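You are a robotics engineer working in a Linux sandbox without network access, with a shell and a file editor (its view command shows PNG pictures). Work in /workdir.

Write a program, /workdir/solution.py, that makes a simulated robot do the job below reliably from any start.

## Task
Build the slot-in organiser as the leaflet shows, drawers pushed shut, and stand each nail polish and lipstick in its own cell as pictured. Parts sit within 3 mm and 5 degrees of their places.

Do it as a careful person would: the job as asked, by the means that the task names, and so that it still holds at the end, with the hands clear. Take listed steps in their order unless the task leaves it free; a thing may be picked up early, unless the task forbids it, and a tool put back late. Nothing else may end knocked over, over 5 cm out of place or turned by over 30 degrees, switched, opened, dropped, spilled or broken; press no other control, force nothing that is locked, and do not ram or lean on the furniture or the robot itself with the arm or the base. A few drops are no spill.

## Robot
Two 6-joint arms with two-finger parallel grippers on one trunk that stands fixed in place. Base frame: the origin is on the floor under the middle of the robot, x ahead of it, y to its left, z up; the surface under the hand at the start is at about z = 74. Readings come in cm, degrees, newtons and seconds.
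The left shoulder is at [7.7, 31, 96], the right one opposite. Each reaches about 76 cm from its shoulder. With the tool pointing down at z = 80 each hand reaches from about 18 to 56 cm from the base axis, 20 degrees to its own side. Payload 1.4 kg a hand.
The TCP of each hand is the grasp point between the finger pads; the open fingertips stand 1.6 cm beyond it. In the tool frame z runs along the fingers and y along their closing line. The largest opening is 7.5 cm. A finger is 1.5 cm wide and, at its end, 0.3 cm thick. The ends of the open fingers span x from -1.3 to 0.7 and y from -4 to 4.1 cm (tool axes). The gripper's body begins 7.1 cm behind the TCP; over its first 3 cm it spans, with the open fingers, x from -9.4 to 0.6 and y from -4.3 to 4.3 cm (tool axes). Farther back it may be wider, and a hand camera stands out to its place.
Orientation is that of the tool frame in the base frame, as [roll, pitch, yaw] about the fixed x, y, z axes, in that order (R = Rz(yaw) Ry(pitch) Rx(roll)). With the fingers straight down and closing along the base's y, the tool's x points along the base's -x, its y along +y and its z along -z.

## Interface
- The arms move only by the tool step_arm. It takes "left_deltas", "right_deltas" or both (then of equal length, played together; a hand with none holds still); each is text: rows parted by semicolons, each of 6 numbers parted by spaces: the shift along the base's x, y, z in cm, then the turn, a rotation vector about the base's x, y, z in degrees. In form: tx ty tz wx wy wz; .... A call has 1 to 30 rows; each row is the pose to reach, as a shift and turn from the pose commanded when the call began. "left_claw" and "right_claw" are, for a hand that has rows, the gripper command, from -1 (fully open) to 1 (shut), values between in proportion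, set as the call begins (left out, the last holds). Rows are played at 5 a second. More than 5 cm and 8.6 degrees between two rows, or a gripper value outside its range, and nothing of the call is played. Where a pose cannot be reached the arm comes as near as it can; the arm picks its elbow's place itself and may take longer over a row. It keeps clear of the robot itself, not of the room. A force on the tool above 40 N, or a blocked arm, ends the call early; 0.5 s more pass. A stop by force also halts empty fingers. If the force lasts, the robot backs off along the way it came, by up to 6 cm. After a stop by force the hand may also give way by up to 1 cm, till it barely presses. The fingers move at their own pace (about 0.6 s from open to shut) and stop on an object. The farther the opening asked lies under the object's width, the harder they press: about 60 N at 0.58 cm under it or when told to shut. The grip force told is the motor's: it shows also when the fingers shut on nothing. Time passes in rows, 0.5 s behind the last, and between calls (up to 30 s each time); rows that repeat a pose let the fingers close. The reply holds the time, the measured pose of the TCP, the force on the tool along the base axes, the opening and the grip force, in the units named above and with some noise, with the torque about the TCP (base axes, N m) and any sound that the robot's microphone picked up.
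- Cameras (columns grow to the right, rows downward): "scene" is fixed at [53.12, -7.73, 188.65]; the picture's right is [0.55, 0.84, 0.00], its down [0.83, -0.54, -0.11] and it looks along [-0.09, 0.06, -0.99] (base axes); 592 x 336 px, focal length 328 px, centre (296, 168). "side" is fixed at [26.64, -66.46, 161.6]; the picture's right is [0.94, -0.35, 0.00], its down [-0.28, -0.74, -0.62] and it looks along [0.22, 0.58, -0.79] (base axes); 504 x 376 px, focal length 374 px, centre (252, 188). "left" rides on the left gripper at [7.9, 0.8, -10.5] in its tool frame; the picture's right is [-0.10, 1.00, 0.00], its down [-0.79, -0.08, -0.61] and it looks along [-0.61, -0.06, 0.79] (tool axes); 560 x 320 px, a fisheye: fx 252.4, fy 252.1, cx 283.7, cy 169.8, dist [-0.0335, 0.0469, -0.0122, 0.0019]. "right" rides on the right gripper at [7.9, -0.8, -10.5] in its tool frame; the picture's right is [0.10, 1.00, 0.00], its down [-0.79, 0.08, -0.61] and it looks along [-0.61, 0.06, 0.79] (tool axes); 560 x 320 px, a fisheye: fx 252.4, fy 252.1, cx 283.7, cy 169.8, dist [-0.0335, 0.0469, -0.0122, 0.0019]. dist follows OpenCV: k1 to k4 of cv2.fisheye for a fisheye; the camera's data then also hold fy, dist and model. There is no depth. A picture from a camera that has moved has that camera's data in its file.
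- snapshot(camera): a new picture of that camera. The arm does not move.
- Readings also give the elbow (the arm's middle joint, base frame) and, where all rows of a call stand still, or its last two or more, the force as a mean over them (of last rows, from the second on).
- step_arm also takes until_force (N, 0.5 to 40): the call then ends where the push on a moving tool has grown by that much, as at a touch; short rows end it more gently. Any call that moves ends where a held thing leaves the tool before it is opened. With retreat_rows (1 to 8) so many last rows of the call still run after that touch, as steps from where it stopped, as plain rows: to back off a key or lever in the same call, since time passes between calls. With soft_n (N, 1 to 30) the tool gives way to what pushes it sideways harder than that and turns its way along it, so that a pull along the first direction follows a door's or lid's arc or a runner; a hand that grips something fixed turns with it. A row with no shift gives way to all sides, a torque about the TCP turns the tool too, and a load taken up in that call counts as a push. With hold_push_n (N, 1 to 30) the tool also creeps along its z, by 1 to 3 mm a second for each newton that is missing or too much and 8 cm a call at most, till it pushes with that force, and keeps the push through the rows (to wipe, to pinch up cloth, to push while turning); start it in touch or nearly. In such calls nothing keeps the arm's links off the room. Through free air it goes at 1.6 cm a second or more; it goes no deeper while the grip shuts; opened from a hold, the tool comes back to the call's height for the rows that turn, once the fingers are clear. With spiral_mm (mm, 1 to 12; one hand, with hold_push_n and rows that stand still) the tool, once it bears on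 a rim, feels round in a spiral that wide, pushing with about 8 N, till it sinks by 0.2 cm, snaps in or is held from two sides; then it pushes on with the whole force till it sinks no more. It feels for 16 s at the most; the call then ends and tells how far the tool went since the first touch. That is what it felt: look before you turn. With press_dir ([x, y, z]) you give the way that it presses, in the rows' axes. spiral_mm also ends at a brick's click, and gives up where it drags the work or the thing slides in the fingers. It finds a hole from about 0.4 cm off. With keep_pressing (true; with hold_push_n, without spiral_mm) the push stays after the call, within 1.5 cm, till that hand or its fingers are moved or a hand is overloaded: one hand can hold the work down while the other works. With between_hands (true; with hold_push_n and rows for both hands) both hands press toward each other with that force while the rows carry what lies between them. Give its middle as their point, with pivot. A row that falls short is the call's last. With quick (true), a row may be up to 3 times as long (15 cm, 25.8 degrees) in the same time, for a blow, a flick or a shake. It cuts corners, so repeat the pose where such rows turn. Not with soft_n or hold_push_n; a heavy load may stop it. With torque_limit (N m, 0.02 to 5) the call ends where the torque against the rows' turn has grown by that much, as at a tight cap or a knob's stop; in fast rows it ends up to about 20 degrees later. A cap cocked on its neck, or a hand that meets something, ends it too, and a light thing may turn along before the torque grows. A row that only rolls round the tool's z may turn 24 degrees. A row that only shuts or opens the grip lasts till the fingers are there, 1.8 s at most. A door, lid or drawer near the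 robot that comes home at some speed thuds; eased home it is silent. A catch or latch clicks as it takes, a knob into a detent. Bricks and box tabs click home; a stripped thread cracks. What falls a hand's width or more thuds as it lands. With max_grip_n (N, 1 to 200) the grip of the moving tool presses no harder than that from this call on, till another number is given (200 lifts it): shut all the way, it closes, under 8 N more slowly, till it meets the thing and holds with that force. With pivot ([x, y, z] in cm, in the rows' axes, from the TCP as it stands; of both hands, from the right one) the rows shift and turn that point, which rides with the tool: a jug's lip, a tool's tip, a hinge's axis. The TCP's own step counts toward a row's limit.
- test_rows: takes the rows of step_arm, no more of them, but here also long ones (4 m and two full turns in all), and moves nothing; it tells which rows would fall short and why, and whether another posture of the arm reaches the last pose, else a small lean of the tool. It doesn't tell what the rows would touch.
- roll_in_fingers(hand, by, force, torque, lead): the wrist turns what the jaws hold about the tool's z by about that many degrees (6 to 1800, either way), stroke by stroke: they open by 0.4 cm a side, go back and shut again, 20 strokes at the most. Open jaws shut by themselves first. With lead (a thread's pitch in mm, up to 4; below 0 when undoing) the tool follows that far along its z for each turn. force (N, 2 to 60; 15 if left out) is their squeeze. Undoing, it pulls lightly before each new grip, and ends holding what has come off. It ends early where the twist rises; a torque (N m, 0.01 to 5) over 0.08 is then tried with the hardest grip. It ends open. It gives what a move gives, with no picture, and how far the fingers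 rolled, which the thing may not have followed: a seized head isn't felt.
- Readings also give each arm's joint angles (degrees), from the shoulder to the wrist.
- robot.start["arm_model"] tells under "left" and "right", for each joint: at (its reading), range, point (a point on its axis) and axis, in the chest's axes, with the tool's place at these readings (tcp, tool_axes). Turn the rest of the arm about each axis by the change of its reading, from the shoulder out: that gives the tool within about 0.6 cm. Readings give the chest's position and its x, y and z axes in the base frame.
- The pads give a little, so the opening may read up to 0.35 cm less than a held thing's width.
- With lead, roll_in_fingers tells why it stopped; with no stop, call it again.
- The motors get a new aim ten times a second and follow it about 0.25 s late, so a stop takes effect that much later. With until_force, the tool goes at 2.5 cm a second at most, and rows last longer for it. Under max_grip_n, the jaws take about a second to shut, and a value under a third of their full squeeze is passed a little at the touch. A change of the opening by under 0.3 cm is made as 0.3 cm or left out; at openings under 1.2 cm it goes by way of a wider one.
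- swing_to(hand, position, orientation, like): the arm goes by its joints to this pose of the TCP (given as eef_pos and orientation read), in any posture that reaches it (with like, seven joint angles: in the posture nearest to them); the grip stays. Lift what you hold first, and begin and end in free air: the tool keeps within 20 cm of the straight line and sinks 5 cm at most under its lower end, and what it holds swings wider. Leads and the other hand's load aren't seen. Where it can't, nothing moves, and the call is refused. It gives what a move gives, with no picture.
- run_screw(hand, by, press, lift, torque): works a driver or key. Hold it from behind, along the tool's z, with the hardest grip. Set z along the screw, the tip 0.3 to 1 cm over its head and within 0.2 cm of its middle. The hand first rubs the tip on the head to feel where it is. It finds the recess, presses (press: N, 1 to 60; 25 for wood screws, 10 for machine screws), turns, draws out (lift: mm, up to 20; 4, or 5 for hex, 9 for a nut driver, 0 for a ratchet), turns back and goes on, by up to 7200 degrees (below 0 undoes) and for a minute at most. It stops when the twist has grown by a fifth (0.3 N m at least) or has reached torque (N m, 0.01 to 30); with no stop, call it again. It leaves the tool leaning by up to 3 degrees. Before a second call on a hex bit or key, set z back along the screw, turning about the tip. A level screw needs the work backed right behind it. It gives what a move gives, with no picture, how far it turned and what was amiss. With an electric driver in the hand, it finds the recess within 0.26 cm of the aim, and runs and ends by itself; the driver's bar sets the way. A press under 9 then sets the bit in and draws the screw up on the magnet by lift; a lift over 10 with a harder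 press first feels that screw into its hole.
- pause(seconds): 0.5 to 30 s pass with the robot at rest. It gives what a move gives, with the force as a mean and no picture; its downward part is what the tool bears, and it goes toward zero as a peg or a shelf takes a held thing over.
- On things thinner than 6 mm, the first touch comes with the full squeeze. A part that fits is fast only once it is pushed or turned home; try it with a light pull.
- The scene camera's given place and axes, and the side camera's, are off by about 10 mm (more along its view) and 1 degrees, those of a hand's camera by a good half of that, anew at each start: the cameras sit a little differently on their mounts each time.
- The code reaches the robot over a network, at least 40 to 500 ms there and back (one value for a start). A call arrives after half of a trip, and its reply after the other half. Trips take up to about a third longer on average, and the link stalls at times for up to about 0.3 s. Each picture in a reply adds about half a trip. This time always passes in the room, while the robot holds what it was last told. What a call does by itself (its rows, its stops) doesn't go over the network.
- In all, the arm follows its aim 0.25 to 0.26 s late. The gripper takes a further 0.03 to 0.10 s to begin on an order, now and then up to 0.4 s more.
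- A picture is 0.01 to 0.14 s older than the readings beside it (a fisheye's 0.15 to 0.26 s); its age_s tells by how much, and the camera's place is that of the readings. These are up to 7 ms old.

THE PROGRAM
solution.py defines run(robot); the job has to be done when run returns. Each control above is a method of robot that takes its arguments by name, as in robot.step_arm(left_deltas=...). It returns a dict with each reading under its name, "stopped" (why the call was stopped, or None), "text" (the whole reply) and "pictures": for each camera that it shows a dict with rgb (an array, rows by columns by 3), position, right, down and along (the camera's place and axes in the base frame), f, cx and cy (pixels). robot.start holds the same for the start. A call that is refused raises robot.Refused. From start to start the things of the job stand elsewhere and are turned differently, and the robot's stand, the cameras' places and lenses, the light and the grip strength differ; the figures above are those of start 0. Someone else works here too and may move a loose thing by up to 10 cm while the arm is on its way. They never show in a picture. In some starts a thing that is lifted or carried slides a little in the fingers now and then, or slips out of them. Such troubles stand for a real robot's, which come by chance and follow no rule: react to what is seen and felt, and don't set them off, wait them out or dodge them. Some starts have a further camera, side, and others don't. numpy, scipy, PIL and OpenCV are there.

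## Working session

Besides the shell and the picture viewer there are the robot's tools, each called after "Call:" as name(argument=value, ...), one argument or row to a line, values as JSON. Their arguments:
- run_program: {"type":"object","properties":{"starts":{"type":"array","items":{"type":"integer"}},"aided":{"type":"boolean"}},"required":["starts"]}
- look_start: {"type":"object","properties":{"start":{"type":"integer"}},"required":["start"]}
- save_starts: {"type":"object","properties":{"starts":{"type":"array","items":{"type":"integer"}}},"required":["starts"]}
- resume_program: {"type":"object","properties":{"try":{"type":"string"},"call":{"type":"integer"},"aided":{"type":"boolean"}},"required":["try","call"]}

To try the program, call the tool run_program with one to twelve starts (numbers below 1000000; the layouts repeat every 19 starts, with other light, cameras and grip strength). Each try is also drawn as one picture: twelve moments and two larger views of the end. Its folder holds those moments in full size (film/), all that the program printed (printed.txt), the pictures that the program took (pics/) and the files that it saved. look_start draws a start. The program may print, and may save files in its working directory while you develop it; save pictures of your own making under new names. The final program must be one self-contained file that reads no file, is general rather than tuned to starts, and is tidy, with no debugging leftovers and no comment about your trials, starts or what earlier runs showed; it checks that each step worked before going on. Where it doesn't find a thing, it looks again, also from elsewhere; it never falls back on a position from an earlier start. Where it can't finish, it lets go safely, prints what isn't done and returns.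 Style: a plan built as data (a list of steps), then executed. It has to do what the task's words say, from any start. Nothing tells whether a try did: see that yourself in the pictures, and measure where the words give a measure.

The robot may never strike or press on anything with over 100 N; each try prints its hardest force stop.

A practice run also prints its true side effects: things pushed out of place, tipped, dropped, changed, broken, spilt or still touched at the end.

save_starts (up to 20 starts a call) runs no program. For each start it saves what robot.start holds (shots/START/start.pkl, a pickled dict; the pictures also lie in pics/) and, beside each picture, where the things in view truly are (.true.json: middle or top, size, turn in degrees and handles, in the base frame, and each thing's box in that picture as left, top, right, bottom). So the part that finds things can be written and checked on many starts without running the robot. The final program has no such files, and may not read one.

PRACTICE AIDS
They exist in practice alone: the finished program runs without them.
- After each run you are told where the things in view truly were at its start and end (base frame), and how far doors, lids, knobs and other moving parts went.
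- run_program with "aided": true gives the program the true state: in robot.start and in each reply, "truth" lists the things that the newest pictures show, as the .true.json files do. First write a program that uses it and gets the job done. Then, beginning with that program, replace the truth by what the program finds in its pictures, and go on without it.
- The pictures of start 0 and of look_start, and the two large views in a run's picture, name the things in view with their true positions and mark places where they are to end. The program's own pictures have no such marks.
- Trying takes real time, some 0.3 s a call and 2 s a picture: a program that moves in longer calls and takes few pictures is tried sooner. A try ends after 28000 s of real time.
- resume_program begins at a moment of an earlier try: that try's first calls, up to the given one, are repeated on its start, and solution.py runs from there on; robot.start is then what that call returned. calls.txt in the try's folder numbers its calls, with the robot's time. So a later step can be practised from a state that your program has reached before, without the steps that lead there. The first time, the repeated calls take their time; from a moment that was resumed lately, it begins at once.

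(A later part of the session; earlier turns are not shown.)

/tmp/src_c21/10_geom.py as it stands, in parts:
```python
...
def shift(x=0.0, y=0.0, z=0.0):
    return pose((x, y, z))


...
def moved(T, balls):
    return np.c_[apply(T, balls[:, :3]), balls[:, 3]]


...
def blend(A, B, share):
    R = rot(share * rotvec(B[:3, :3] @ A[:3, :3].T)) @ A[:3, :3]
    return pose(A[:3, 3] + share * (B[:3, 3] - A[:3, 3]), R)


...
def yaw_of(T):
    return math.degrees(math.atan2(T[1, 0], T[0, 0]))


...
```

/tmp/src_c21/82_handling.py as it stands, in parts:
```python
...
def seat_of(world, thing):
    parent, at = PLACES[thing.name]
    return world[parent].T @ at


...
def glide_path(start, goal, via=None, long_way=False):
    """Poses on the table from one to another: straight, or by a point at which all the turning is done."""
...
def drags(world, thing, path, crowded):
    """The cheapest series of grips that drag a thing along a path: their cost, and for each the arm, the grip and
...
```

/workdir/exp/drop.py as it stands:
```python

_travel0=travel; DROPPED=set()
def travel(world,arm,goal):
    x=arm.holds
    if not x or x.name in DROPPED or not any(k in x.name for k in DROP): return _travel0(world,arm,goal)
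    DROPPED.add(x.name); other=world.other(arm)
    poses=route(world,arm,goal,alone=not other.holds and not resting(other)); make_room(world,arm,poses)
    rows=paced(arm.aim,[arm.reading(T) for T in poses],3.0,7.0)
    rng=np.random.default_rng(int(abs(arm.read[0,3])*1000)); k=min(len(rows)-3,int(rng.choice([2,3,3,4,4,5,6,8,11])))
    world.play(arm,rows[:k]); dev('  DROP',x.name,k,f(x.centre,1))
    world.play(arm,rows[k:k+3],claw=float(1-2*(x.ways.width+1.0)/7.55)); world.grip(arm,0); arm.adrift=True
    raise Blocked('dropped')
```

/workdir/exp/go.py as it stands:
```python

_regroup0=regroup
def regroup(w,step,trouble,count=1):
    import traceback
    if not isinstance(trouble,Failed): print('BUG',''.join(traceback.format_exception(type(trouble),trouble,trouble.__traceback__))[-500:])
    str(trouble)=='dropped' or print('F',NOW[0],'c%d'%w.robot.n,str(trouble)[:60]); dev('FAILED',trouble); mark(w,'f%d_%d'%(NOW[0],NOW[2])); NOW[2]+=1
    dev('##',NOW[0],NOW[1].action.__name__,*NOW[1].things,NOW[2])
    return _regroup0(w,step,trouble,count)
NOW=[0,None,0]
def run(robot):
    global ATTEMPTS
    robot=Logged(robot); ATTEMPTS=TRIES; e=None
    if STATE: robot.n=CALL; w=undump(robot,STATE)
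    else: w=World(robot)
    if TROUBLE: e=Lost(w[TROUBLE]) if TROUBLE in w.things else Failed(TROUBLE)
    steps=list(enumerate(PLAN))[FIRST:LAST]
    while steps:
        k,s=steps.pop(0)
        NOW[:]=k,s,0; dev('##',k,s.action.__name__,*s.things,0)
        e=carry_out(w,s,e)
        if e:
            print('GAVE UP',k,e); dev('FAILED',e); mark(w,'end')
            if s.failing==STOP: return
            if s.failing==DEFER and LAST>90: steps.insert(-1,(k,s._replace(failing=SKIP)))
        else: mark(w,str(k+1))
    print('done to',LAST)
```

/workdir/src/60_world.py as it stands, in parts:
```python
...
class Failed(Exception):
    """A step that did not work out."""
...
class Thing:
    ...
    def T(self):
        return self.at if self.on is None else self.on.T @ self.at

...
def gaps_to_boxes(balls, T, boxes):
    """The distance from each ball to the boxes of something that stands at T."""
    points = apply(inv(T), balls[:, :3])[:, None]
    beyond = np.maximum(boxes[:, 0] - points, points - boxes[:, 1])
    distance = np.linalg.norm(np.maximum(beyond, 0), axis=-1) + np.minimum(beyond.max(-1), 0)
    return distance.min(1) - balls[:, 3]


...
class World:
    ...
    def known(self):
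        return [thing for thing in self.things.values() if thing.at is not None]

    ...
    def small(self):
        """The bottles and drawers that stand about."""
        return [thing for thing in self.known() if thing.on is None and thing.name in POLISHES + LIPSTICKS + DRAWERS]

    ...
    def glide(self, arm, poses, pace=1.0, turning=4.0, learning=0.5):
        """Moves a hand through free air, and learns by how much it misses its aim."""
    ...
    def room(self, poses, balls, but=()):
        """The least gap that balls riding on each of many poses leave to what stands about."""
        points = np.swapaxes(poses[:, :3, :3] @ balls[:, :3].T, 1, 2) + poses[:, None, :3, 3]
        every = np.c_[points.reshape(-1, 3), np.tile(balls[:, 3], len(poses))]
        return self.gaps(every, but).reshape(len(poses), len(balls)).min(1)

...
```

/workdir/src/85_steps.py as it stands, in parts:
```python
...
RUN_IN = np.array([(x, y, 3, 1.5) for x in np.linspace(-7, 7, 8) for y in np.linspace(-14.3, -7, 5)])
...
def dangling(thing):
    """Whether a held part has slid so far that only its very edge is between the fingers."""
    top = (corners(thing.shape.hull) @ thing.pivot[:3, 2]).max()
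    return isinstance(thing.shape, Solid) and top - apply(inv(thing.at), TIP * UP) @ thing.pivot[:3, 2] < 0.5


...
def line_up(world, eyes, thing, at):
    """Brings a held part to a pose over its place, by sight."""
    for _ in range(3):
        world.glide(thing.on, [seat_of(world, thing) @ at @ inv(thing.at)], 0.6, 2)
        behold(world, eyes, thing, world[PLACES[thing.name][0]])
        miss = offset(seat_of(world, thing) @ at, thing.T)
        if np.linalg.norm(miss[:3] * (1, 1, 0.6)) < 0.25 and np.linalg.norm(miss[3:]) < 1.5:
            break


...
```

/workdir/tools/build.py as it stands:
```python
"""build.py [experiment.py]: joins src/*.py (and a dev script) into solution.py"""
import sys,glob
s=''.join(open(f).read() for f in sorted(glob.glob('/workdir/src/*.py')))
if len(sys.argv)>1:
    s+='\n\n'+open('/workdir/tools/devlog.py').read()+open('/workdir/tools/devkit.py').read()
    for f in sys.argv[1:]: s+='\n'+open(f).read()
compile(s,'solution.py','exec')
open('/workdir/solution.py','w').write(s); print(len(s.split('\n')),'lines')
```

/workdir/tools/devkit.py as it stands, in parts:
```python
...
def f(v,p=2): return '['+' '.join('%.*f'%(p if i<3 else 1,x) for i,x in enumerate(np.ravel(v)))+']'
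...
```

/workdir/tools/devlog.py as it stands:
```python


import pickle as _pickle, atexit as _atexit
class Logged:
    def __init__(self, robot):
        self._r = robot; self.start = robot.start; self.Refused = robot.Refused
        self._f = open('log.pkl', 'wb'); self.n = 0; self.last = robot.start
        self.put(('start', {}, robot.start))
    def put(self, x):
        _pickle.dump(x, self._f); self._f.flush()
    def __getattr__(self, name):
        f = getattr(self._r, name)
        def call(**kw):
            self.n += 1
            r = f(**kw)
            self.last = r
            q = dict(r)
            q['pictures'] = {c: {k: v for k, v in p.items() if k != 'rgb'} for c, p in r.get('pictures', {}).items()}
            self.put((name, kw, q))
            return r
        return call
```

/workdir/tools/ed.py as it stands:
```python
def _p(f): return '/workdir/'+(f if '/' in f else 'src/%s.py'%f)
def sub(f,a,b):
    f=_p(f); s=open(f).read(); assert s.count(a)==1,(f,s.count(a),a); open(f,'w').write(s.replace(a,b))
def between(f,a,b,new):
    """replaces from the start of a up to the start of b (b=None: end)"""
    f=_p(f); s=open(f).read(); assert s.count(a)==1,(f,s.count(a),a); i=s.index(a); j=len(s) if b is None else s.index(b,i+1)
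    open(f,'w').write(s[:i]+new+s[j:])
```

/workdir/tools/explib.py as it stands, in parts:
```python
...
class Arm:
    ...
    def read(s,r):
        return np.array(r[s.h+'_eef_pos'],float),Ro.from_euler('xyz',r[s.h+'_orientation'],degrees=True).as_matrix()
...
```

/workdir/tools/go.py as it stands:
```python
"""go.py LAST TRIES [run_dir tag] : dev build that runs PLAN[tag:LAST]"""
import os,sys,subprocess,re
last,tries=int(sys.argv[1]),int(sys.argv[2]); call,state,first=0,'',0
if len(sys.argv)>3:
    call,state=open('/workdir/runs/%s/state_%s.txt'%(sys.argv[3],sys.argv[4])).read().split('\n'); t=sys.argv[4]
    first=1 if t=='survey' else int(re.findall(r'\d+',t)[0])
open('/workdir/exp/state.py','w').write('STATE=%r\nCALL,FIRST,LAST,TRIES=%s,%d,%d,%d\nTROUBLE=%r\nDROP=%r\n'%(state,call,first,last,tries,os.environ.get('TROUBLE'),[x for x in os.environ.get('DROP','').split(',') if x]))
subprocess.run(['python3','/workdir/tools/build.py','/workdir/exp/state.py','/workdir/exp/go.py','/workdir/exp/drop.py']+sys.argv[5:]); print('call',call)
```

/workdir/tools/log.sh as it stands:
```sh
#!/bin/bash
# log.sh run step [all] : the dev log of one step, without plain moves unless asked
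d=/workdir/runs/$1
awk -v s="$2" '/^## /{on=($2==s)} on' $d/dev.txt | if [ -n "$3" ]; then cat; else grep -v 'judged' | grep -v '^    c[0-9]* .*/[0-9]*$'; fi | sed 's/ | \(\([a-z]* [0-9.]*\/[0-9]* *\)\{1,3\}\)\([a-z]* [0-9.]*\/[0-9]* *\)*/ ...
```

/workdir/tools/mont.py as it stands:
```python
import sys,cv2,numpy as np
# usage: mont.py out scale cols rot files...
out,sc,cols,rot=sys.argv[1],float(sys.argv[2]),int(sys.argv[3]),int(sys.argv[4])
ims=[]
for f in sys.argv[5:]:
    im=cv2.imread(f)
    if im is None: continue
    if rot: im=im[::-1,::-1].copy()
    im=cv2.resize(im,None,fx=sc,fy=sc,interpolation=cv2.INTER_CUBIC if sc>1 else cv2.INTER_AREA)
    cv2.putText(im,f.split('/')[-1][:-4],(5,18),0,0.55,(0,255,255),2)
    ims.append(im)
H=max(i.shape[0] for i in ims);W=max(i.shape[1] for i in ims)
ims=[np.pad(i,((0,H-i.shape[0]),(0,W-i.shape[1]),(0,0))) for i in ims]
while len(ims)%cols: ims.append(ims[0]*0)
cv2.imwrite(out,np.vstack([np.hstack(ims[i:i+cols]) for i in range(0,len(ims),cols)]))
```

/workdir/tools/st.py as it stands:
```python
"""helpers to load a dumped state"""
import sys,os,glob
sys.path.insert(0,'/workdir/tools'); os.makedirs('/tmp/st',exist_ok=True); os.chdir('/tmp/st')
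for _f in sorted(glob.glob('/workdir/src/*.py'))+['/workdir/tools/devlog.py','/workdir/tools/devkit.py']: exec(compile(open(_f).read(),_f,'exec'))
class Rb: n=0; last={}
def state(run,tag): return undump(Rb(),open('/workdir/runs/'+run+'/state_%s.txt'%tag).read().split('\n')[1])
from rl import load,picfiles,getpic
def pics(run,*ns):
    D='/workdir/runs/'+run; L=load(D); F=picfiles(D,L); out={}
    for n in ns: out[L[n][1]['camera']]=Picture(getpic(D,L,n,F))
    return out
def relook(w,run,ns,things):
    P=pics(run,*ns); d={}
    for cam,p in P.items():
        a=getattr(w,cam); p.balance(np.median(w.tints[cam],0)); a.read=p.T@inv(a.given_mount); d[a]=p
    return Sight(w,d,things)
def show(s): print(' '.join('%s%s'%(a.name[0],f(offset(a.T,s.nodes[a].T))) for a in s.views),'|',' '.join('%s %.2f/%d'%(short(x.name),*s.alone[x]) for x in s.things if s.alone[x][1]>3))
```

```bash
cd /workdir && cat > /tmp/e.py <<'E'
exec(open('/workdir/tools/ed.py').read())
sub('85_steps','''    for _ in range(3):
        world.glide(thing.on, [seat_of(world, thing) @ at''','''    for _ in range(3):
        if dangling(thing):
            raise Failed(f"the {thing.name} has slid in the fingers")
        world.glide(thing.on, [seat_of(world, thing) @ at''')
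E
python3 /tmp/e.py; bash tools/log.sh 053_start129 8 all | cut -c1-200 | head -30; TROUBLE=x python3 tools/go.py 8 9 053_start131 f6_0
```

```text
## 8 make_way rack 0
FAILED the rack cannot be dragged to its place
== f8_0 call 232 cpu 43
## 8 make_way rack 1
  L233 0.0s l[0.00 0.00 0.00 0.0 0.0 0.0] | 
  L233w 0.0s l[0.00 0.00 0.00 0.0 0.0 0.0] | 
  L234 0.1s r[-0.01 -0.00 0.02 -0.1 0.0 -0.0] | dec 0.94/332 rac 0.95/53
FAILED the rack cannot be dragged to its place
== f8_1 call 234 cpu 44
## 8 make_way rack 2
  L235 0.0s l[0.00 0.00 0.00 0.0 0.0 0.0] | 
  L235w 0.0s l[0.00 0.00 0.00 0.0 0.0 0.0] | 
  L236 0.1s r[0.00 -0.01 -0.01 -0.0 0.0 0.0] | dec 0.94/332 rac 0.93/53
FAILED the rack cannot be dragged to its place
== f8_2 call 236 cpu 44
## 8 make_way rack 3
  L237 0.0s l[0.00 0.00 0.00 0.0 0.0 0.0] | 
  L237w 0.0s l[0.00 0.00 0.00 0.0 0.0 0.0] | 
    c238 t486 l n20 at[21.0 42.5 103.1] off[0.03 -0.07 -0.00 -0.1 -0.1 0.1] F[0 0 -0] w7.45/0
  L239 0.1s r[-0.00 -0.01 -0.01 -0.0 0.0 0.0] | dec 0.94/331 rac 0.95/53
    c240 t490 r n19 at[20.9 -42.5 103.0] off[-0.04 -0.00 -0.12 -0.0 -0.4 -0.1] F[2 0 1] w1.97/0
FAILED the rack cannot be dragged to its place
== f8_3 call 240 cpu 44
## 8 make_way rack 4
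FAILED the rack cannot be dragged to its place
== f8_4 call 240 cpu 44
## 8 make_way rack 5
FAILED the rack cannot be dragged to its place
== f8_5 call 240 cpu 44
## 8 make_way rack 6
3577 lines
call 150
```

Call:
resume_program(
  try="053_start131",
  call=150,
)

```text
start 131: the program ran to its end; ended at 951 s after 243 calls; force stops 0; side effects: none; picture: runs/054_start131/film.png
truly, at the start (base frame, cm): organiser base middle [54.4, -6.6, 75.0], turned -157.0 degrees; back panel middle [63.7, 31.5, 77.5], turned -90.0 degrees; side panel middle [59.3, 37.8, 77.5], turned -90.0 degrees; side panel middle [59.3, 25.2, 77.5], turned -90.0 degrees; small drawer middle [49.8, -26.5, 76.7], turned -86.0 degrees; small drawer middle [50.6, -38.5, 76.7], turned -86.0 degrees; top deck middle [63.0, -31.7, 76.2], turned -86.0 degrees; long divider middle [54.9, 31.5, 76.0], turned -90.0 degrees; short divider middle [50.7, 37.5, 76.0], turned -90.0 degrees; short divider middle [50.7, 25.5, 76.0], turned -90.0 degrees; short divider middle [46.5, 31.5, 76.0], turned -90.0 degrees; teal nail polish middle [34.0, -45.5, 78.0], turned 155.0 degrees; yellow nail polish middle [37.5, -7.2, 78.0], turned -50.0 degrees; blue nail polish middle [42.1, -41.7, 78.5], turned -86.0 degrees; green nail polish middle [41.4, -30.2, 78.5], turned -86.0 degrees; red lipstick middle [45.2, 42.9, 78.2], turned 21.0 degrees
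truly, at the end (base frame, cm): organiser base middle [40.2, 3.1, 75.0], turned -91.0 degrees; back panel middle [43.9, 3.0, 77.8], turned -91.0 degrees; side panel middle [40.4, 12.0, 77.8], turned -1.0 degrees; small drawer middle [49.8, -26.5, 76.7], turned -86.0 degrees; small drawer middle [50.6, -38.5, 76.7], turned -86.0 degrees; top deck middle [40.2, 3.1, 81.9], turned -90.0 degrees; long divider middle [48.0, 31.3, 76.0], turned -90.0 degrees; short divider middle [43.8, 37.3, 76.0], turned -90.0 degrees; short divider middle [43.6, 25.3, 76.0], turned -90.0 degrees; short divider middle [39.7, 31.4, 76.0], turned -90.0 degrees; teal nail polish middle [34.0, -45.5, 78.0], turned 155.0 degrees; yellow nail polish middle [42.7, 55.1, 78.0], turned -139.0 degrees; blue nail polish middle [42.1, -41.7, 78.5], turned -86.0 degrees; green nail polish middle [41.4, -30.2, 78.5], turned -86.0 degrees; red lipstick middle [47.9, 49.8, 77.7], turned -159.0 degrees; pink lipstick middle [38.3, 49.6, 77.7], turned 18.0 degrees
F 6 c150 x
F 6 c155 the right side has slid in the fingers
F 6 c178 stopped in row 2 (right hand): the held thing left the tool;
F 6 c247 the purple lipstick is not where it was
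F 6 c290 the right side is just out of reach
done to 8
```

```bash
cd /workdir && cat > /tmp/t3.py <<'E'
exec(open('/workdir/tools/st.py').read())
w=state('053_start129','f8_0'); rack=w['rack']
balls, parts = moved(w["base"].T, RUN_IN), [t for t in w.known() if t.on is rack]
places = [blend(rack.T, w.rack_home, share) for share in np.linspace(0, 1, 11)]
gaps = [min(gaps_to_boxes(balls, T @ part.at, part.shape.hull[None]).min() for part in parts) for T in places]
print(np.round(gaps,2)); print(f(rack.T[:3,3]),yaw_of(rack.T),f(w.rack_home[:3,3]),yaw_of(w.rack_home),f(w['base'].T[:3,3]),yaw_of(w['base'].T))
goal=places[np.argmax(np.minimum(gaps,3.0))]
fixed=[rack]+w.small()+parts+w.fixtures
path=glide_path(rack.T,goal)
print('room',w.room(shift(z=0.2)@path,rack.balls+(0,0,0.5,0),fixed))
print(drags(w,rack,path,False)[0],drags(w,rack,path,True)[0])
for t in w.known(): print(t.name,t.on and t.on.name,f(t.centre,1))
E
python3 /tmp/t3.py
```

```text
[ 1.    0.9  -0.18 -0.33  0.58  1.54  2.57  3.51  4.57  5.5   6.52]
[32.36 10.90 74.03] -90.56104397650368 [46.63 10.61 74.00] -90.78550132233478 [40.24 -15.60 74.03] -135.47582164894538
room [0.7 0.7 0.7 0.7 0.7]
4.27084846847408 inf
rack None [32.4 10.9 74.7]
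tray None [46.7 -51.6 74.5]
deck base [40.3 -15.6 81.9]
base None [40.2 -15.6 75.0]
first drawer None [32.1 -69.9 76.2]
second drawer None [43.0 -57.6 76.7]
back panel base [42.9 -18.2 77.8]
left side base [46.7 -9.4 77.8]
right side base [34.0 -21.9 77.9]
long divider rack [35.8 10.8 76.0]
left divider rack [31.6 16.8 76.0]
right divider rack [31.5 4.9 76.1]
middle divider rack [27.4 11.0 76.0]
teal polish None [39.1 -49.9 78.5]
yellow polish None [36.2 -40.9 78.5]
blue polish None [41.1 -66.2 78.0]
green polish None [34.2 -48.8 78.5]
red lipstick None [26.1 18.2 78.3]
pink lipstick None [49.8 -30.0 77.7]
purple lipstick None [37.8 36.0 77.7]
orange lipstick None [42.0 -34.2 77.7]
```

```bash
cd /workdir && grep -v "^    c\|stroke" runs/054_start131/dev.txt | cut -c1-190 | head -120
```

```text
## 6 fit_in right side 0
FAILED x
== f6_0 call 150 cpu 2
## 6 fit_in right side 1
  L151 0.1s l[0.22 0.27 0.31 0.5 -0.2 -0.3] | rigsid 0.70/48 bacpan 0.83/103 bas 0.89/102 lefsid 0.88/54  grip[-0.03 -0.00 0.03 0.0 -0.2 -0.0]
  L155 0.4s l[-0.05 -0.01 -0.10 -0.1 -0.3 0.4] r[0.22 -0.21 -0.13 0.8 1.6 -0.7] | rigsid 0.49/88 bas 0.91/175 bacpan 0.77/130 lefsid 0.89/53 rac 0.93/33 pinlip 0.90/17 rigdiv 0.81/16 londiv 
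  L155w 0.6s l[-0.11 -0.04 -0.11 -0.1 -0.3 0.3] r[0.36 -0.27 -0.30 0.7 1.5 -1.1] | rigsid 0.53/88 bas 0.92/174 bacpan 0.79/127 lefsid 0.89/53 rac 0.94/34 pinlip 0.87/20 rigdiv 0.82/16 londiv
  L155w 0.6s l[-0.05 -0.02 -0.14 -0.1 -0.3 0.3] r[0.20 -0.18 -0.17 0.8 1.7 -0.8] | rigsid 0.35/96 bas 0.90/175 bacpan 0.77/130 lefsid 0.89/53 rac 0.95/33 pinlip 0.88/18 rigdiv 0.86/15 londiv
  L155w 0.5s l[-0.18 -0.07 -0.06 -0.2 -0.2 0.2] r[0.49 -0.18 -0.39 0.8 1.4 -1.1] | rigsid 0.86/87 bas 0.95/169 bacpan 0.83/120 lefsid 0.90/53 rac 0.95/37 pinlip 0.87/19 rigdiv 0.83/16 londiv
FAILED the right side has slid in the fingers
== f6_1 call 155 cpu 5
## 6 fit_in right side 2
  L156 0.0s r[0.00 0.00 0.00 0.0 0.0 0.0] | 
  L156w 0.0s r[0.00 0.00 0.00 0.0 0.0 0.0] | 
  L157 0.1s l[0.08 0.03 -0.07 0.2 -0.1 0.1] | rigsid 0.88/50 bacpan 0.93/100 bas 0.97/101 lefsid 0.88/48 tra 0.77/39 secdra 0.72/13  grip[0.01 -0.00 0.01 -0.0 -0.0 -0.0]
  HAND_OVER
  L159 0.4s l[0.09 -0.44 0.55 -1.2 0.7 -0.7] | rigsid 0.96/50 rigdiv 1.00/31 purlip 0.11/18 londiv 0.98/7 pinlip 0.99/36 bacpan 0.87/44 middiv 0.82/24 lefsid 0.93/57 rac 0.81/50 bas 0.96/98 
  SEIZE right ways 2 cost 0.0 [-3.8 0.0 1.1] tool tilt 80
  L162 0.1s r[-0.22 -0.02 0.24 0.3 0.3 -0.3] | rigsid 0.81/37 purlip 0.91/27 pinlip 0.91/52 rac 0.95/10  grip[-0.26 0.06 -0.06 0.1 0.1 -0.5]
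  L165 0.1s r[0.01 0.08 0.17 -0.1 0.2 0.1] | rigsid 0.92/64 purlip 0.89/41 pinlip 0.95/67 rac 0.96/12  grip[0.35 0.07 -0.39 0.0 -0.1 0.4]
  L167 0.1s r[-0.08 0.09 0.10 -0.1 -0.1 0.0] | rigsid 0.90/64 purlip 0.88/40 pinlip 0.94/72 rac 0.94/12  grip[0.14 -0.05 -0.19 -0.1 -0.2 0.1]
  L169 0.1s r[-0.00 -0.01 0.03 -0.0 -0.0 -0.0] | rigsid 0.94/65 purlip 0.86/38 pinlip 0.93/68 rac 0.98/12  grip[0.06 -0.01 -0.04 0.0 -0.1 -0.0]
  L175 0.1s r[0.05 -0.06 -0.03 0.0 0.1 -0.1] | rigsid 0.81/43 purlip 0.89/41 pinlip 0.93/67 rac 0.98/13  grip[0.07 0.02 -0.00 -0.0 -0.1 -0.2]
FAILED stopped in row 2 (right hand): the held thing left the tool; the commanded pose is now the measured one
== f6_2 call 178 cpu 7
## 6 fit_in right side 3
  L180 0.3s l[0.02 -0.04 0.01 -0.1 0.0 -0.1] | purlip 0.36/23 rigsid 0.12/35 pinlip 0.99/36 rigdiv 0.89/12 londiv 0.98/32
  L180w 0.3s l[0.00 -0.29 -0.19 -0.3 0.5 -0.6] | purlip 0.42/23 rigsid 0.10/56 pinlip 1.00/35 rigdiv 0.93/6 londiv 0.99/31
  L182 0.2s r[0.00 0.04 0.02 -0.0 0.1 -0.1] | rigsid 0.55/5 pinlip 0.94/71 purlip 0.12/42
  L182w 0.2s r[-0.24 0.23 0.23 0.0 1.1 -0.6] | rigsid 0.35/3 pinlip 0.94/72 purlip 0.17/50
  L189 0.2s l[0.03 -0.08 -0.04 -1.2 0.1 -0.7] | rigdiv 0.65/17 londiv 0.93/29 rac 0.90/64 middiv 0.64/22 bacpan 0.87/45 bas 0.76/48 lefsid 0.94/40 purlip 0.01/17
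     judged 0.88 c [37.7 27.6 75.9] tilt 71
     judged 0.94 c [37.5 27.6 77.6] tilt 63
     judged 0.79 c [37.4 27.4 77.0] tilt 83
     judged 0.60 c [37.3 27.3 77.5] tilt 49
     judged 0.03 c [45.1 22.7 77.5] tilt 0
  L193 0.4s r[-0.35 -0.14 0.03 0.2 -0.2 0.5] | rigdiv 0.92/17 londiv 0.83/28 rac 0.97/53 middiv 0.36/16 bacpan 1.00/37 bas 0.73/115 lefsid 0.96/46 purlip 0.07/19 pinlip 1.00/38
     judged 1.23 c [37.4 27.5 76.6] tilt 55
     judged 0.69 c [37.5 27.5 77.2] tilt 97
     judged 0.69 c [37.7 27.8 76.2] tilt 80
     judged 0.73 c [37.2 27.2 77.8] tilt 49
     judged -0.14 c [44.8 22.3 77.6] tilt 0
     judged 1.22 c [37.4 27.5 76.6] tilt 55
     judged 1.20 c [37.4 27.5 76.6] tilt 125
     judged 1.16 c [37.4 27.5 76.6] tilt 125
     judged 1.35 c [37.4 27.5 76.6] tilt 55
  facing right side 104 0.00
  facing right side 104 0.00
  facing right side 104 -0.11
  facing right side 104 -0.11
  facing right side -76 -0.11
  facing right side -76 -0.12
  facing right side -76 1.25
  facing right side -76 1.29
  L195 0.4s l[0.22 -0.96 0.13 -0.5 0.5 -0.6] | middiv 0.52/31 rigdiv 0.90/20 rac 0.84/62 purlip 0.13/45 lefdiv 0.54/27 londiv 0.80/23 pinlip 0.99/48 redlip 1.00/14 bas 0.73/24
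     judged 1.13 c [37.3 27.7 76.7] tilt 125
     judged 0.51 c [37.7 27.7 75.9] tilt 96
     judged 0.70 c [37.1 27.5 77.3] tilt 129
     judged 0.37 c [37.0 27.6 77.5] tilt 126
     judged 1.27 c [37.4 27.6 76.7] tilt 55
     judged 1.25 c [37.3 27.6 76.7] tilt 55
     judged 1.13 c [37.3 27.6 76.7] tilt 125
     judged 1.12 c [37.3 27.6 76.7] tilt 125
     judged 1.12 c [37.3 27.6 76.7] tilt 55
  facing right side -76 1.23
  facing right side -76 1.25
  facing right side -76 1.31
  facing right side -76 -0.11
  facing right side -76 -0.11
  facing right side -76 -0.12
  facing right side 104 -0.11
  facing right side 104 -0.11
  facing right side 104 -0.11
  facing right side 104 0.00
  facing right side 104 0.00
  facing right side 104 -0.12
  EXAMINED True rigsid c[37.3 27.6 76.7] yaw -76 tilt 55
  SEIZE left ways 0 cost 1.2 [0.0 0.0 5.2] tool tilt 0
  L197 0.2s l[0.03 -0.05 0.13 -0.1 -0.3 -0.1] | redlip 0.98/45 rac 0.46/67 oralip 1.00/23 lefdiv 0.93/44 middiv 0.86/31 rigsid 0.56/37 londiv 0.90/35
  L200 0.2s l[-0.01 -0.03 0.02 -0.1 -0.1 -0.1] | redlip 0.98/57 rac 0.31/64 lefdiv 0.95/36 oralip 1.00/22 middiv 0.68/20 rigsid 0.55/15 londiv 0.80/22
  L206 0.2s l[0.59 -0.14 -0.16 0.6 -0.0 -0.2] | redlip 0.91/50 yelpol 1.00/8 rac 0.98/46 lefdiv 0.97/30 oralip 0.99/63 middiv 0.67/12  grip[0.09 -0.00 -0.10 0.0 -1.0 -0.0]
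  L212 0.2s l[0.01 -0.06 0.10 -0.3 -0.3 -0.1] | redlip 0.95/58 yelpol 0.99/39 rac 0.89/43 lefdiv 0.98/20 oralip 1.00/58 middiv 0.89/4
  SEIZE left ways 0 cost 1.3 [0.0 0.0 5.2] tool tilt 0
  L214 0.2s l[-0.11 -0.02 -0.18 -0.0 0.4 -0.1] | oralip 0.98/45 rac 0.82/36 yelpol 0.98/56 redlip 0.94/46 lefdiv 0.85/18 londiv 0.89/19
  L217 0.2s l[-0.15 -0.05 0.01 0.0 -0.0 0.1] | oralip 0.98/62 rac 0.45/38 yelpol 0.97/72 redlip 0.93/28 lefdiv 0.71/23 londiv 0.46/20
  L222 0.1s l[-0.12 -0.10 0.05 -0.2 0.1 0.0] | oralip 1.00/50 yelpol 0.85/11 rac 0.83/24  grip[0.08 -0.01 -0.46 0.0 3.7 -0.0]
  L228 0.1s l[-0.02 0.13 0.17 0.6 0.0 -0.1] | oralip 0.94/65 yelpol 0.69/9 redlip 0.90/17 rac 0.90/26
  DRAW_OUT
  SEIZE left ways 0 cost 1.0 [0.0 0.0 5.2] tool tilt 0
  L231 0.2s l[0.23 -0.16 -0.11 -0.4 0.2 -0.4] | pinlip 0.98/46 rac 0.63/43 rigsid 0.89/44 purlip 0.01/14 bas 0.82/74 lefsid 0.94/37
  L234 0.1s l[-0.07 0.00 -0.05 -0.0 -0.0 0.1] | pinlip 0.98/62 rac 0.54/45 rigsid 0.86/55 purlip 0.00/13 bas 0.74/60 lefsid 0.99/32
  L239 0.2s l[-0.07 -0.09 -0.13 -0.2 0.0 -0.1] | pinlip 0.97/49 yelpol 0.91/81 rac 0.53/33 redlip 0.92/46 lefdiv 1.00/5 oralip 0.98/31 londiv 0.72/17 middiv 0.43/8  grip[-0.03 0.01 -0.10 0.1
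  L245 0.2s l[0.05 0.07 0.07 0.0 -0.0 -0.0] | pinlip 0.96/58 yelpol 0.95/70 rac 0.60/41 redlip 0.91/35 lefdiv 0.61/15 oralip 1.00/34 londiv 0.85/22
  SEIZE left ways 0 cost 1.1 [0.0 0.0 5.2] tool tilt 0
  L247 0.3s l[-0.01 -0.10 -0.18 -0.1 -0.4 -0.4] | purlip 0.36/34 rigsid 0.94/61 rac 0.95/77 middiv 0.89/20 rigdiv 0.91/28 lefdiv 0.88/12 londiv 1.00/16
FAILED the purple lipstick is not where it was
== f6_3 call 247 cpu 29
## 6 fit_in right side 4
  L251 0.2s l[0.21 -0.19 0.10 -0.2 0.4 -0.5] | rigsid 0.93/41 middiv 0.94/8 rac 0.97/61 rigdiv 0.65/9 lefdiv 0.82/9 londiv 0.89/8 bas 0.90/51 lefsid 0.92/32 bacpan 0.70/9
     judged 1.77 c [30.6 27.0 76.0] tilt 94
     judged 1.64 c [30.4 27.0 77.1] tilt 95
     judged 1.48 c [30.4 27.0 76.7] tilt 61
     judged 1.49 c [30.3 27.1 77.9] tilt 112
     judged -0.32 c [34.7 27.9 78.1] tilt 0
     judged 1.76 c [30.6 27.0 76.0] tilt 94
     judged 1.75 c [30.6 27.0 76.0] tilt 86
  facing purple lipstick -80 -0.35
  facing purple lipstick -80 0.34
  L253 0.2s l[-0.40 -0.04 -0.12 0.6 -0.9 -0.9] | rac 0.58/55 rigsid 0.88/40 middiv 0.91/5 rigdiv 0.57/6 bas 0.87/108 lefdiv 0.64/11 lefsid 0.99/47 londiv 0.54/12 bacpan 0.94/66
     judged 1.73 c [30.4 27.0 76.1] tilt 97
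     judged 1.63 c [30.2 26.8 76.3] tilt 94
     judged 1.38 c [30.8 27.0 76.7] tilt 82
     judged 0.74 c [32.6 27.3 75.9] tilt 98
     judged 1.71 c [30.5 26.9 76.2] tilt 84
     judged 1.69 c [30.4 26.9 76.2] tilt 83
     judged 1.73 c [30.4 26.9 76.2] tilt 97
  facing purple lipstick -81 0.33
  facing purple lipstick -81 0.48
  facing purple lipstick -81 -0.34
  facing purple lipstick -81 -0.45
```

View /workdir/runs/054_start131/film.png

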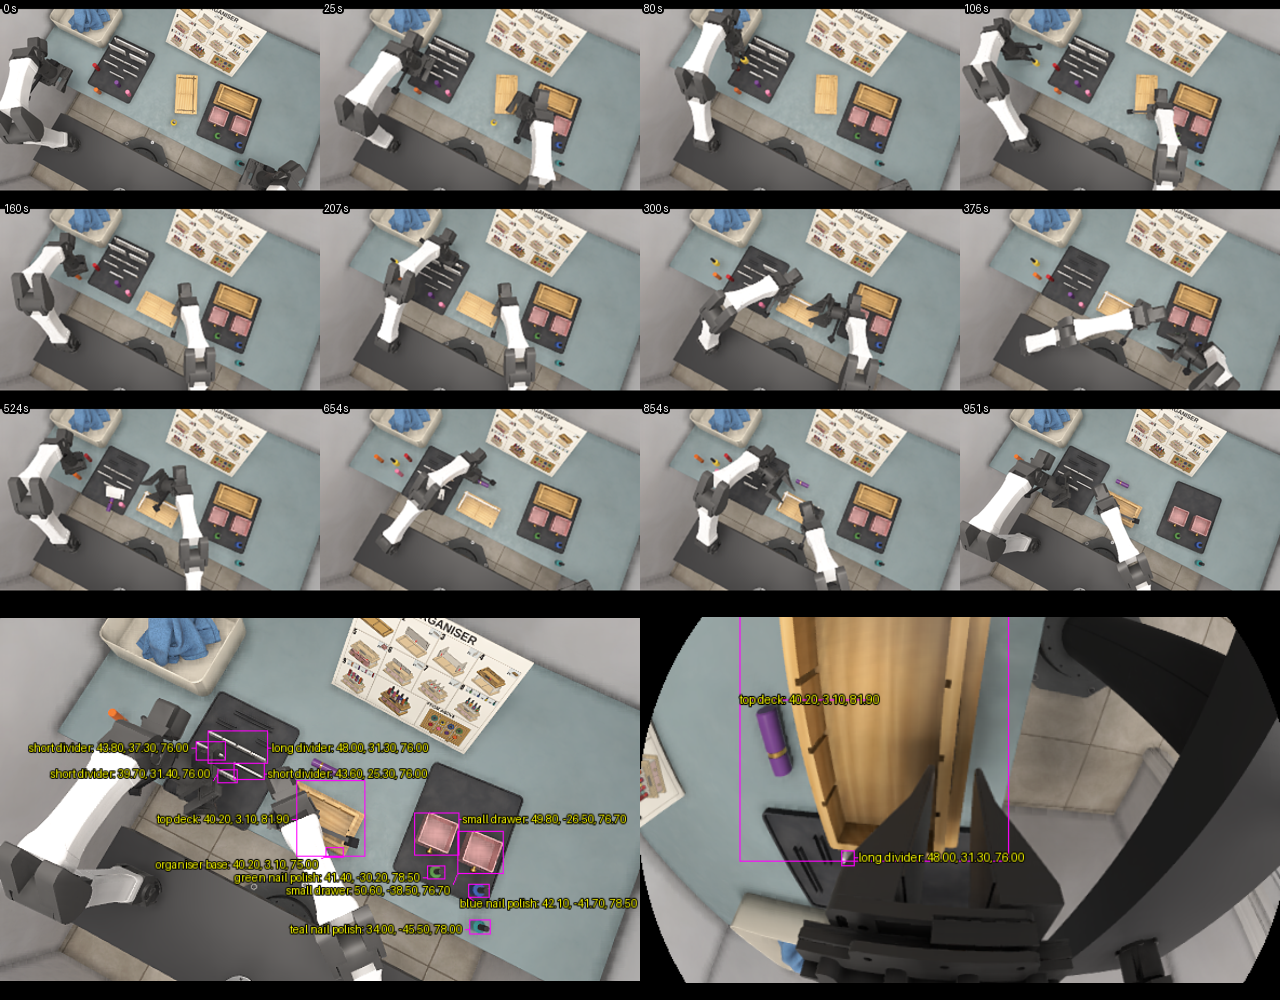

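```bash
cd /workdir && sed -n '/HAND_OVER/,/f6_2 call/p' runs/054_start131/dev.txt | cut -c1-200 | head -40; python3 tools/mont.py /tmp/o.png 0.5 2 0 runs/054_start131/L0159.jpg runs/054_start131/L0165.jpg runs/054_start131/L0169.jpg runs/054_start131/L0175.jpg
```

```text
  HAND_OVER
    c158 t382 l n23 at[41.8 26.8 92.6] off[0.01 -0.03 0.07 0.2 -0.2 0.1] F[1 -1 0] w0.50/57
  L159 0.4s l[0.09 -0.44 0.55 -1.2 0.7 -0.7] | rigsid 0.96/50 rigdiv 1.00/31 purlip 0.11/18 londiv 0.98/7 pinlip 0.99/36 bacpan 0.87/44 middiv 0.82/24 lefsid 0.93/57 rac 0.81/50 bas 0.96/98  grip[-0.1
  SEIZE right ways 2 cost 0.0 [-3.8 0.0 1.1] tool tilt 80
    c160 t390 r n30 at[44.2 15.2 95.8] off[-0.08 -0.13 -0.03 0.0 0.2 -0.4] F[-0 0 1] w7.47/0
    c161 t392 r n3 at[44.2 15.2 95.8] off[-0.07 -0.12 -0.06 -0.0 0.2 -0.3] F[-0 -1 -1] w7.47/0
  L162 0.1s r[-0.22 -0.02 0.24 0.3 0.3 -0.3] | rigsid 0.81/37 purlip 0.91/27 pinlip 0.91/52 rac 0.95/10  grip[-0.26 0.06 -0.06 0.1 0.1 -0.5]
    c163 t395 r n4 at[44.4 15.3 95.7] off[0.03 -0.00 -0.14 -0.1 -0.1 -0.3] F[0 0 0] w2.19/0
    c164 t397 r n9 at[43.9 17.7 94.0] off[0.00 0.01 0.05 0.0 0.1 -0.2] F[1 0 0] w2.19/0
  L165 0.1s r[0.01 0.08 0.17 -0.1 0.2 0.1] | rigsid 0.92/64 purlip 0.89/41 pinlip 0.95/67 rac 0.96/12  grip[0.35 0.07 -0.39 0.0 -0.1 0.4]
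    c166 t400 r n4 at[44.0 17.2 93.8] off[-0.16 0.17 0.00 0.1 0.2 -0.1] F[0 0 -0] w2.19/0
  L167 0.1s r[-0.08 0.09 0.10 -0.1 -0.1 0.0] | rigsid 0.90/64 purlip 0.88/40 pinlip 0.94/72 rac 0.94/12  grip[0.14 -0.05 -0.19 -0.1 -0.2 0.1]
    c168 t402 r n4 at[44.5 16.7 93.8] off[0.02 -0.03 0.03 0.1 0.2 -0.3] F[-0 -1 1] w2.19/0
  L169 0.1s r[-0.00 -0.01 0.03 -0.0 -0.0 -0.0] | rigsid 0.94/65 purlip 0.86/38 pinlip 0.93/68 rac 0.98/12  grip[0.06 -0.01 -0.04 0.0 -0.1 -0.0]
    c170 t405 r n8 at[44.3 18.4 93.2] off[0.06 -0.17 -0.13 0.1 0.1 -0.1] F[-1 -1 0] w2.19/0
    c171 t407 r n4 at[44.3 18.3 93.1] off[0.01 -0.23 -0.23 -0.3 0.7 0.0] F[0 0 1] w0.00/44
    c172 t409 r n2 at[44.3 18.4 93.2] off[0.04 -0.19 -0.20 -0.1 0.5 -0.0] F[-1 -0 -0] w2.21/0
    c173 t411 r n5 at[44.7 16.4 93.3] off[0.09 -0.07 -0.22 -0.2 0.1 -0.0] F[1 -0 -0] w2.21/0
    c174 t412 r n4 at[44.6 16.8 93.7] off[0.09 -0.05 0.13 0.1 -0.4 0.2] F[0 -1 0] w2.21/0
  L175 0.1s r[0.05 -0.06 -0.03 0.0 0.1 -0.1] | rigsid 0.81/43 purlip 0.89/41 pinlip 0.93/67 rac 0.98/13  grip[0.07 0.02 -0.00 -0.0 -0.1 -0.2]
    c176 t416 r n8 at[44.1 18.5 93.0] off[-0.00 -0.16 -0.13 -0.1 -0.0 0.1] F[-1 -0 1] w2.21/0
    c177 t417 r n4 at[44.3 18.6 93.1] off[0.18 -0.04 -0.02 -0.0 0.1 -0.1] F[0 -0 1] w0.46/58
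    c178 t418 l n2 at[41.8 27.0 92.7] off[0.00 0.00 0.00 0.0 0.0 0.0] F[1 -0 -0] w1.79/0 stopped in row 2 (right hand): the held thing left the tool; the commanded pose is now the measured one
FAILED stopped in row 2 (right hand): the held thing left the tool; the commanded pose is now the measured one
== f6_2 call 178 cpu 7
  HAND_OVER
    c315 t776 l n30 at[37.4 6.2 89.1] off[-0.03 -0.07 -0.12 0.2 -0.2 -0.1] F[-0 0 -0] w5.87/57
    c316 t777 l n2 at[37.4 6.2 89.1] off[-0.04 -0.07 -0.12 0.2 -0.2 -0.0] F[0 0 0] w5.87/57
  L317 0.1s l[-0.19 -0.52 -0.30 -0.4 -0.6 -0.3] | rigsid 0.77/143 bacpan 0.98/59 lefsid 0.96/37 bas 0.94/69 purlip 0.61/38  grip[-0.14 0.10 0.03 0.3 0.7 0.3]
  SEIZE right ways 0 cost 5.5 [-2.5 0.0 4.0] tool tilt 55
    c318 t786 r n30 at[34.5 -5.0 108.2] off[3.35 -9.11 10.31 15.2 9.5 -20.7] F[0 -3 -2] w7.39/0
    c319 t789 r n12 at[31.2 4.2 98.2] off[0.09 0.10 0.29 -0.1 -0.1 0.7] F[0 -0 0] w7.39/0
  L320 0.1s r[-0.10 -0.22 -0.24 0.3 -0.0 -1.1] | rigsid 0.73/52 bacpan 0.90/70 lefsid 0.85/26 bas 0.96/71 rac 0.64/10 purlip 0.64/17  grip[-0.08 0.09 -0.04 -0.0 0.7 -0.5]
    c321 t792 r n4 at[31.3 4.2 98.2] off[0.14 0.06 0.25 -0.2 -0.1 0.7] F[0 -0 0] w2.93/0
    c322 t795 r n9 at[33.6 3.8 95.0] off[0.22 -0.12 0.29 -0.1 -0.1 0.3] F[-1 0 1] w2.93/0
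  L323 0.1s r[0.06 0.03 -0.03 0.1 -0.1 0.1] | rigsid 0.85/54 bacpan 0.94/67 lefsid 0.67/12 bas 0.94/69 rac 0.97/6 purlip 0.71/21  grip[-0.01 0.02 0.00 -0.1 -0.4 -0.2]
    c324 t798 r n10 at[36.0 3.8 93.1] off[0.09 -0.03 0.19 -0.4 -0.1 0.2] F[-1 -1 1] w2.93/0
    c325 t800 r n4 at[36.1 3.8 93.0] off[0.18 -0.04 0.05 -0.5 0.1 0.6] F[1 0 -1] w0.51/57
    c326 t802 l n2 at[37.3 6.2 89.0] off[-0.11 -0.12 -0.17 0.1 0.1 -0.1] F[-1 -1 -0] w7.17/0
    c327 t805 l n13 at[39.6 11.1 93.5] off[0.06 -0.00 -0.01 -0.1 0.2 0.1] F[-1 -0 0] w7.17/0
```

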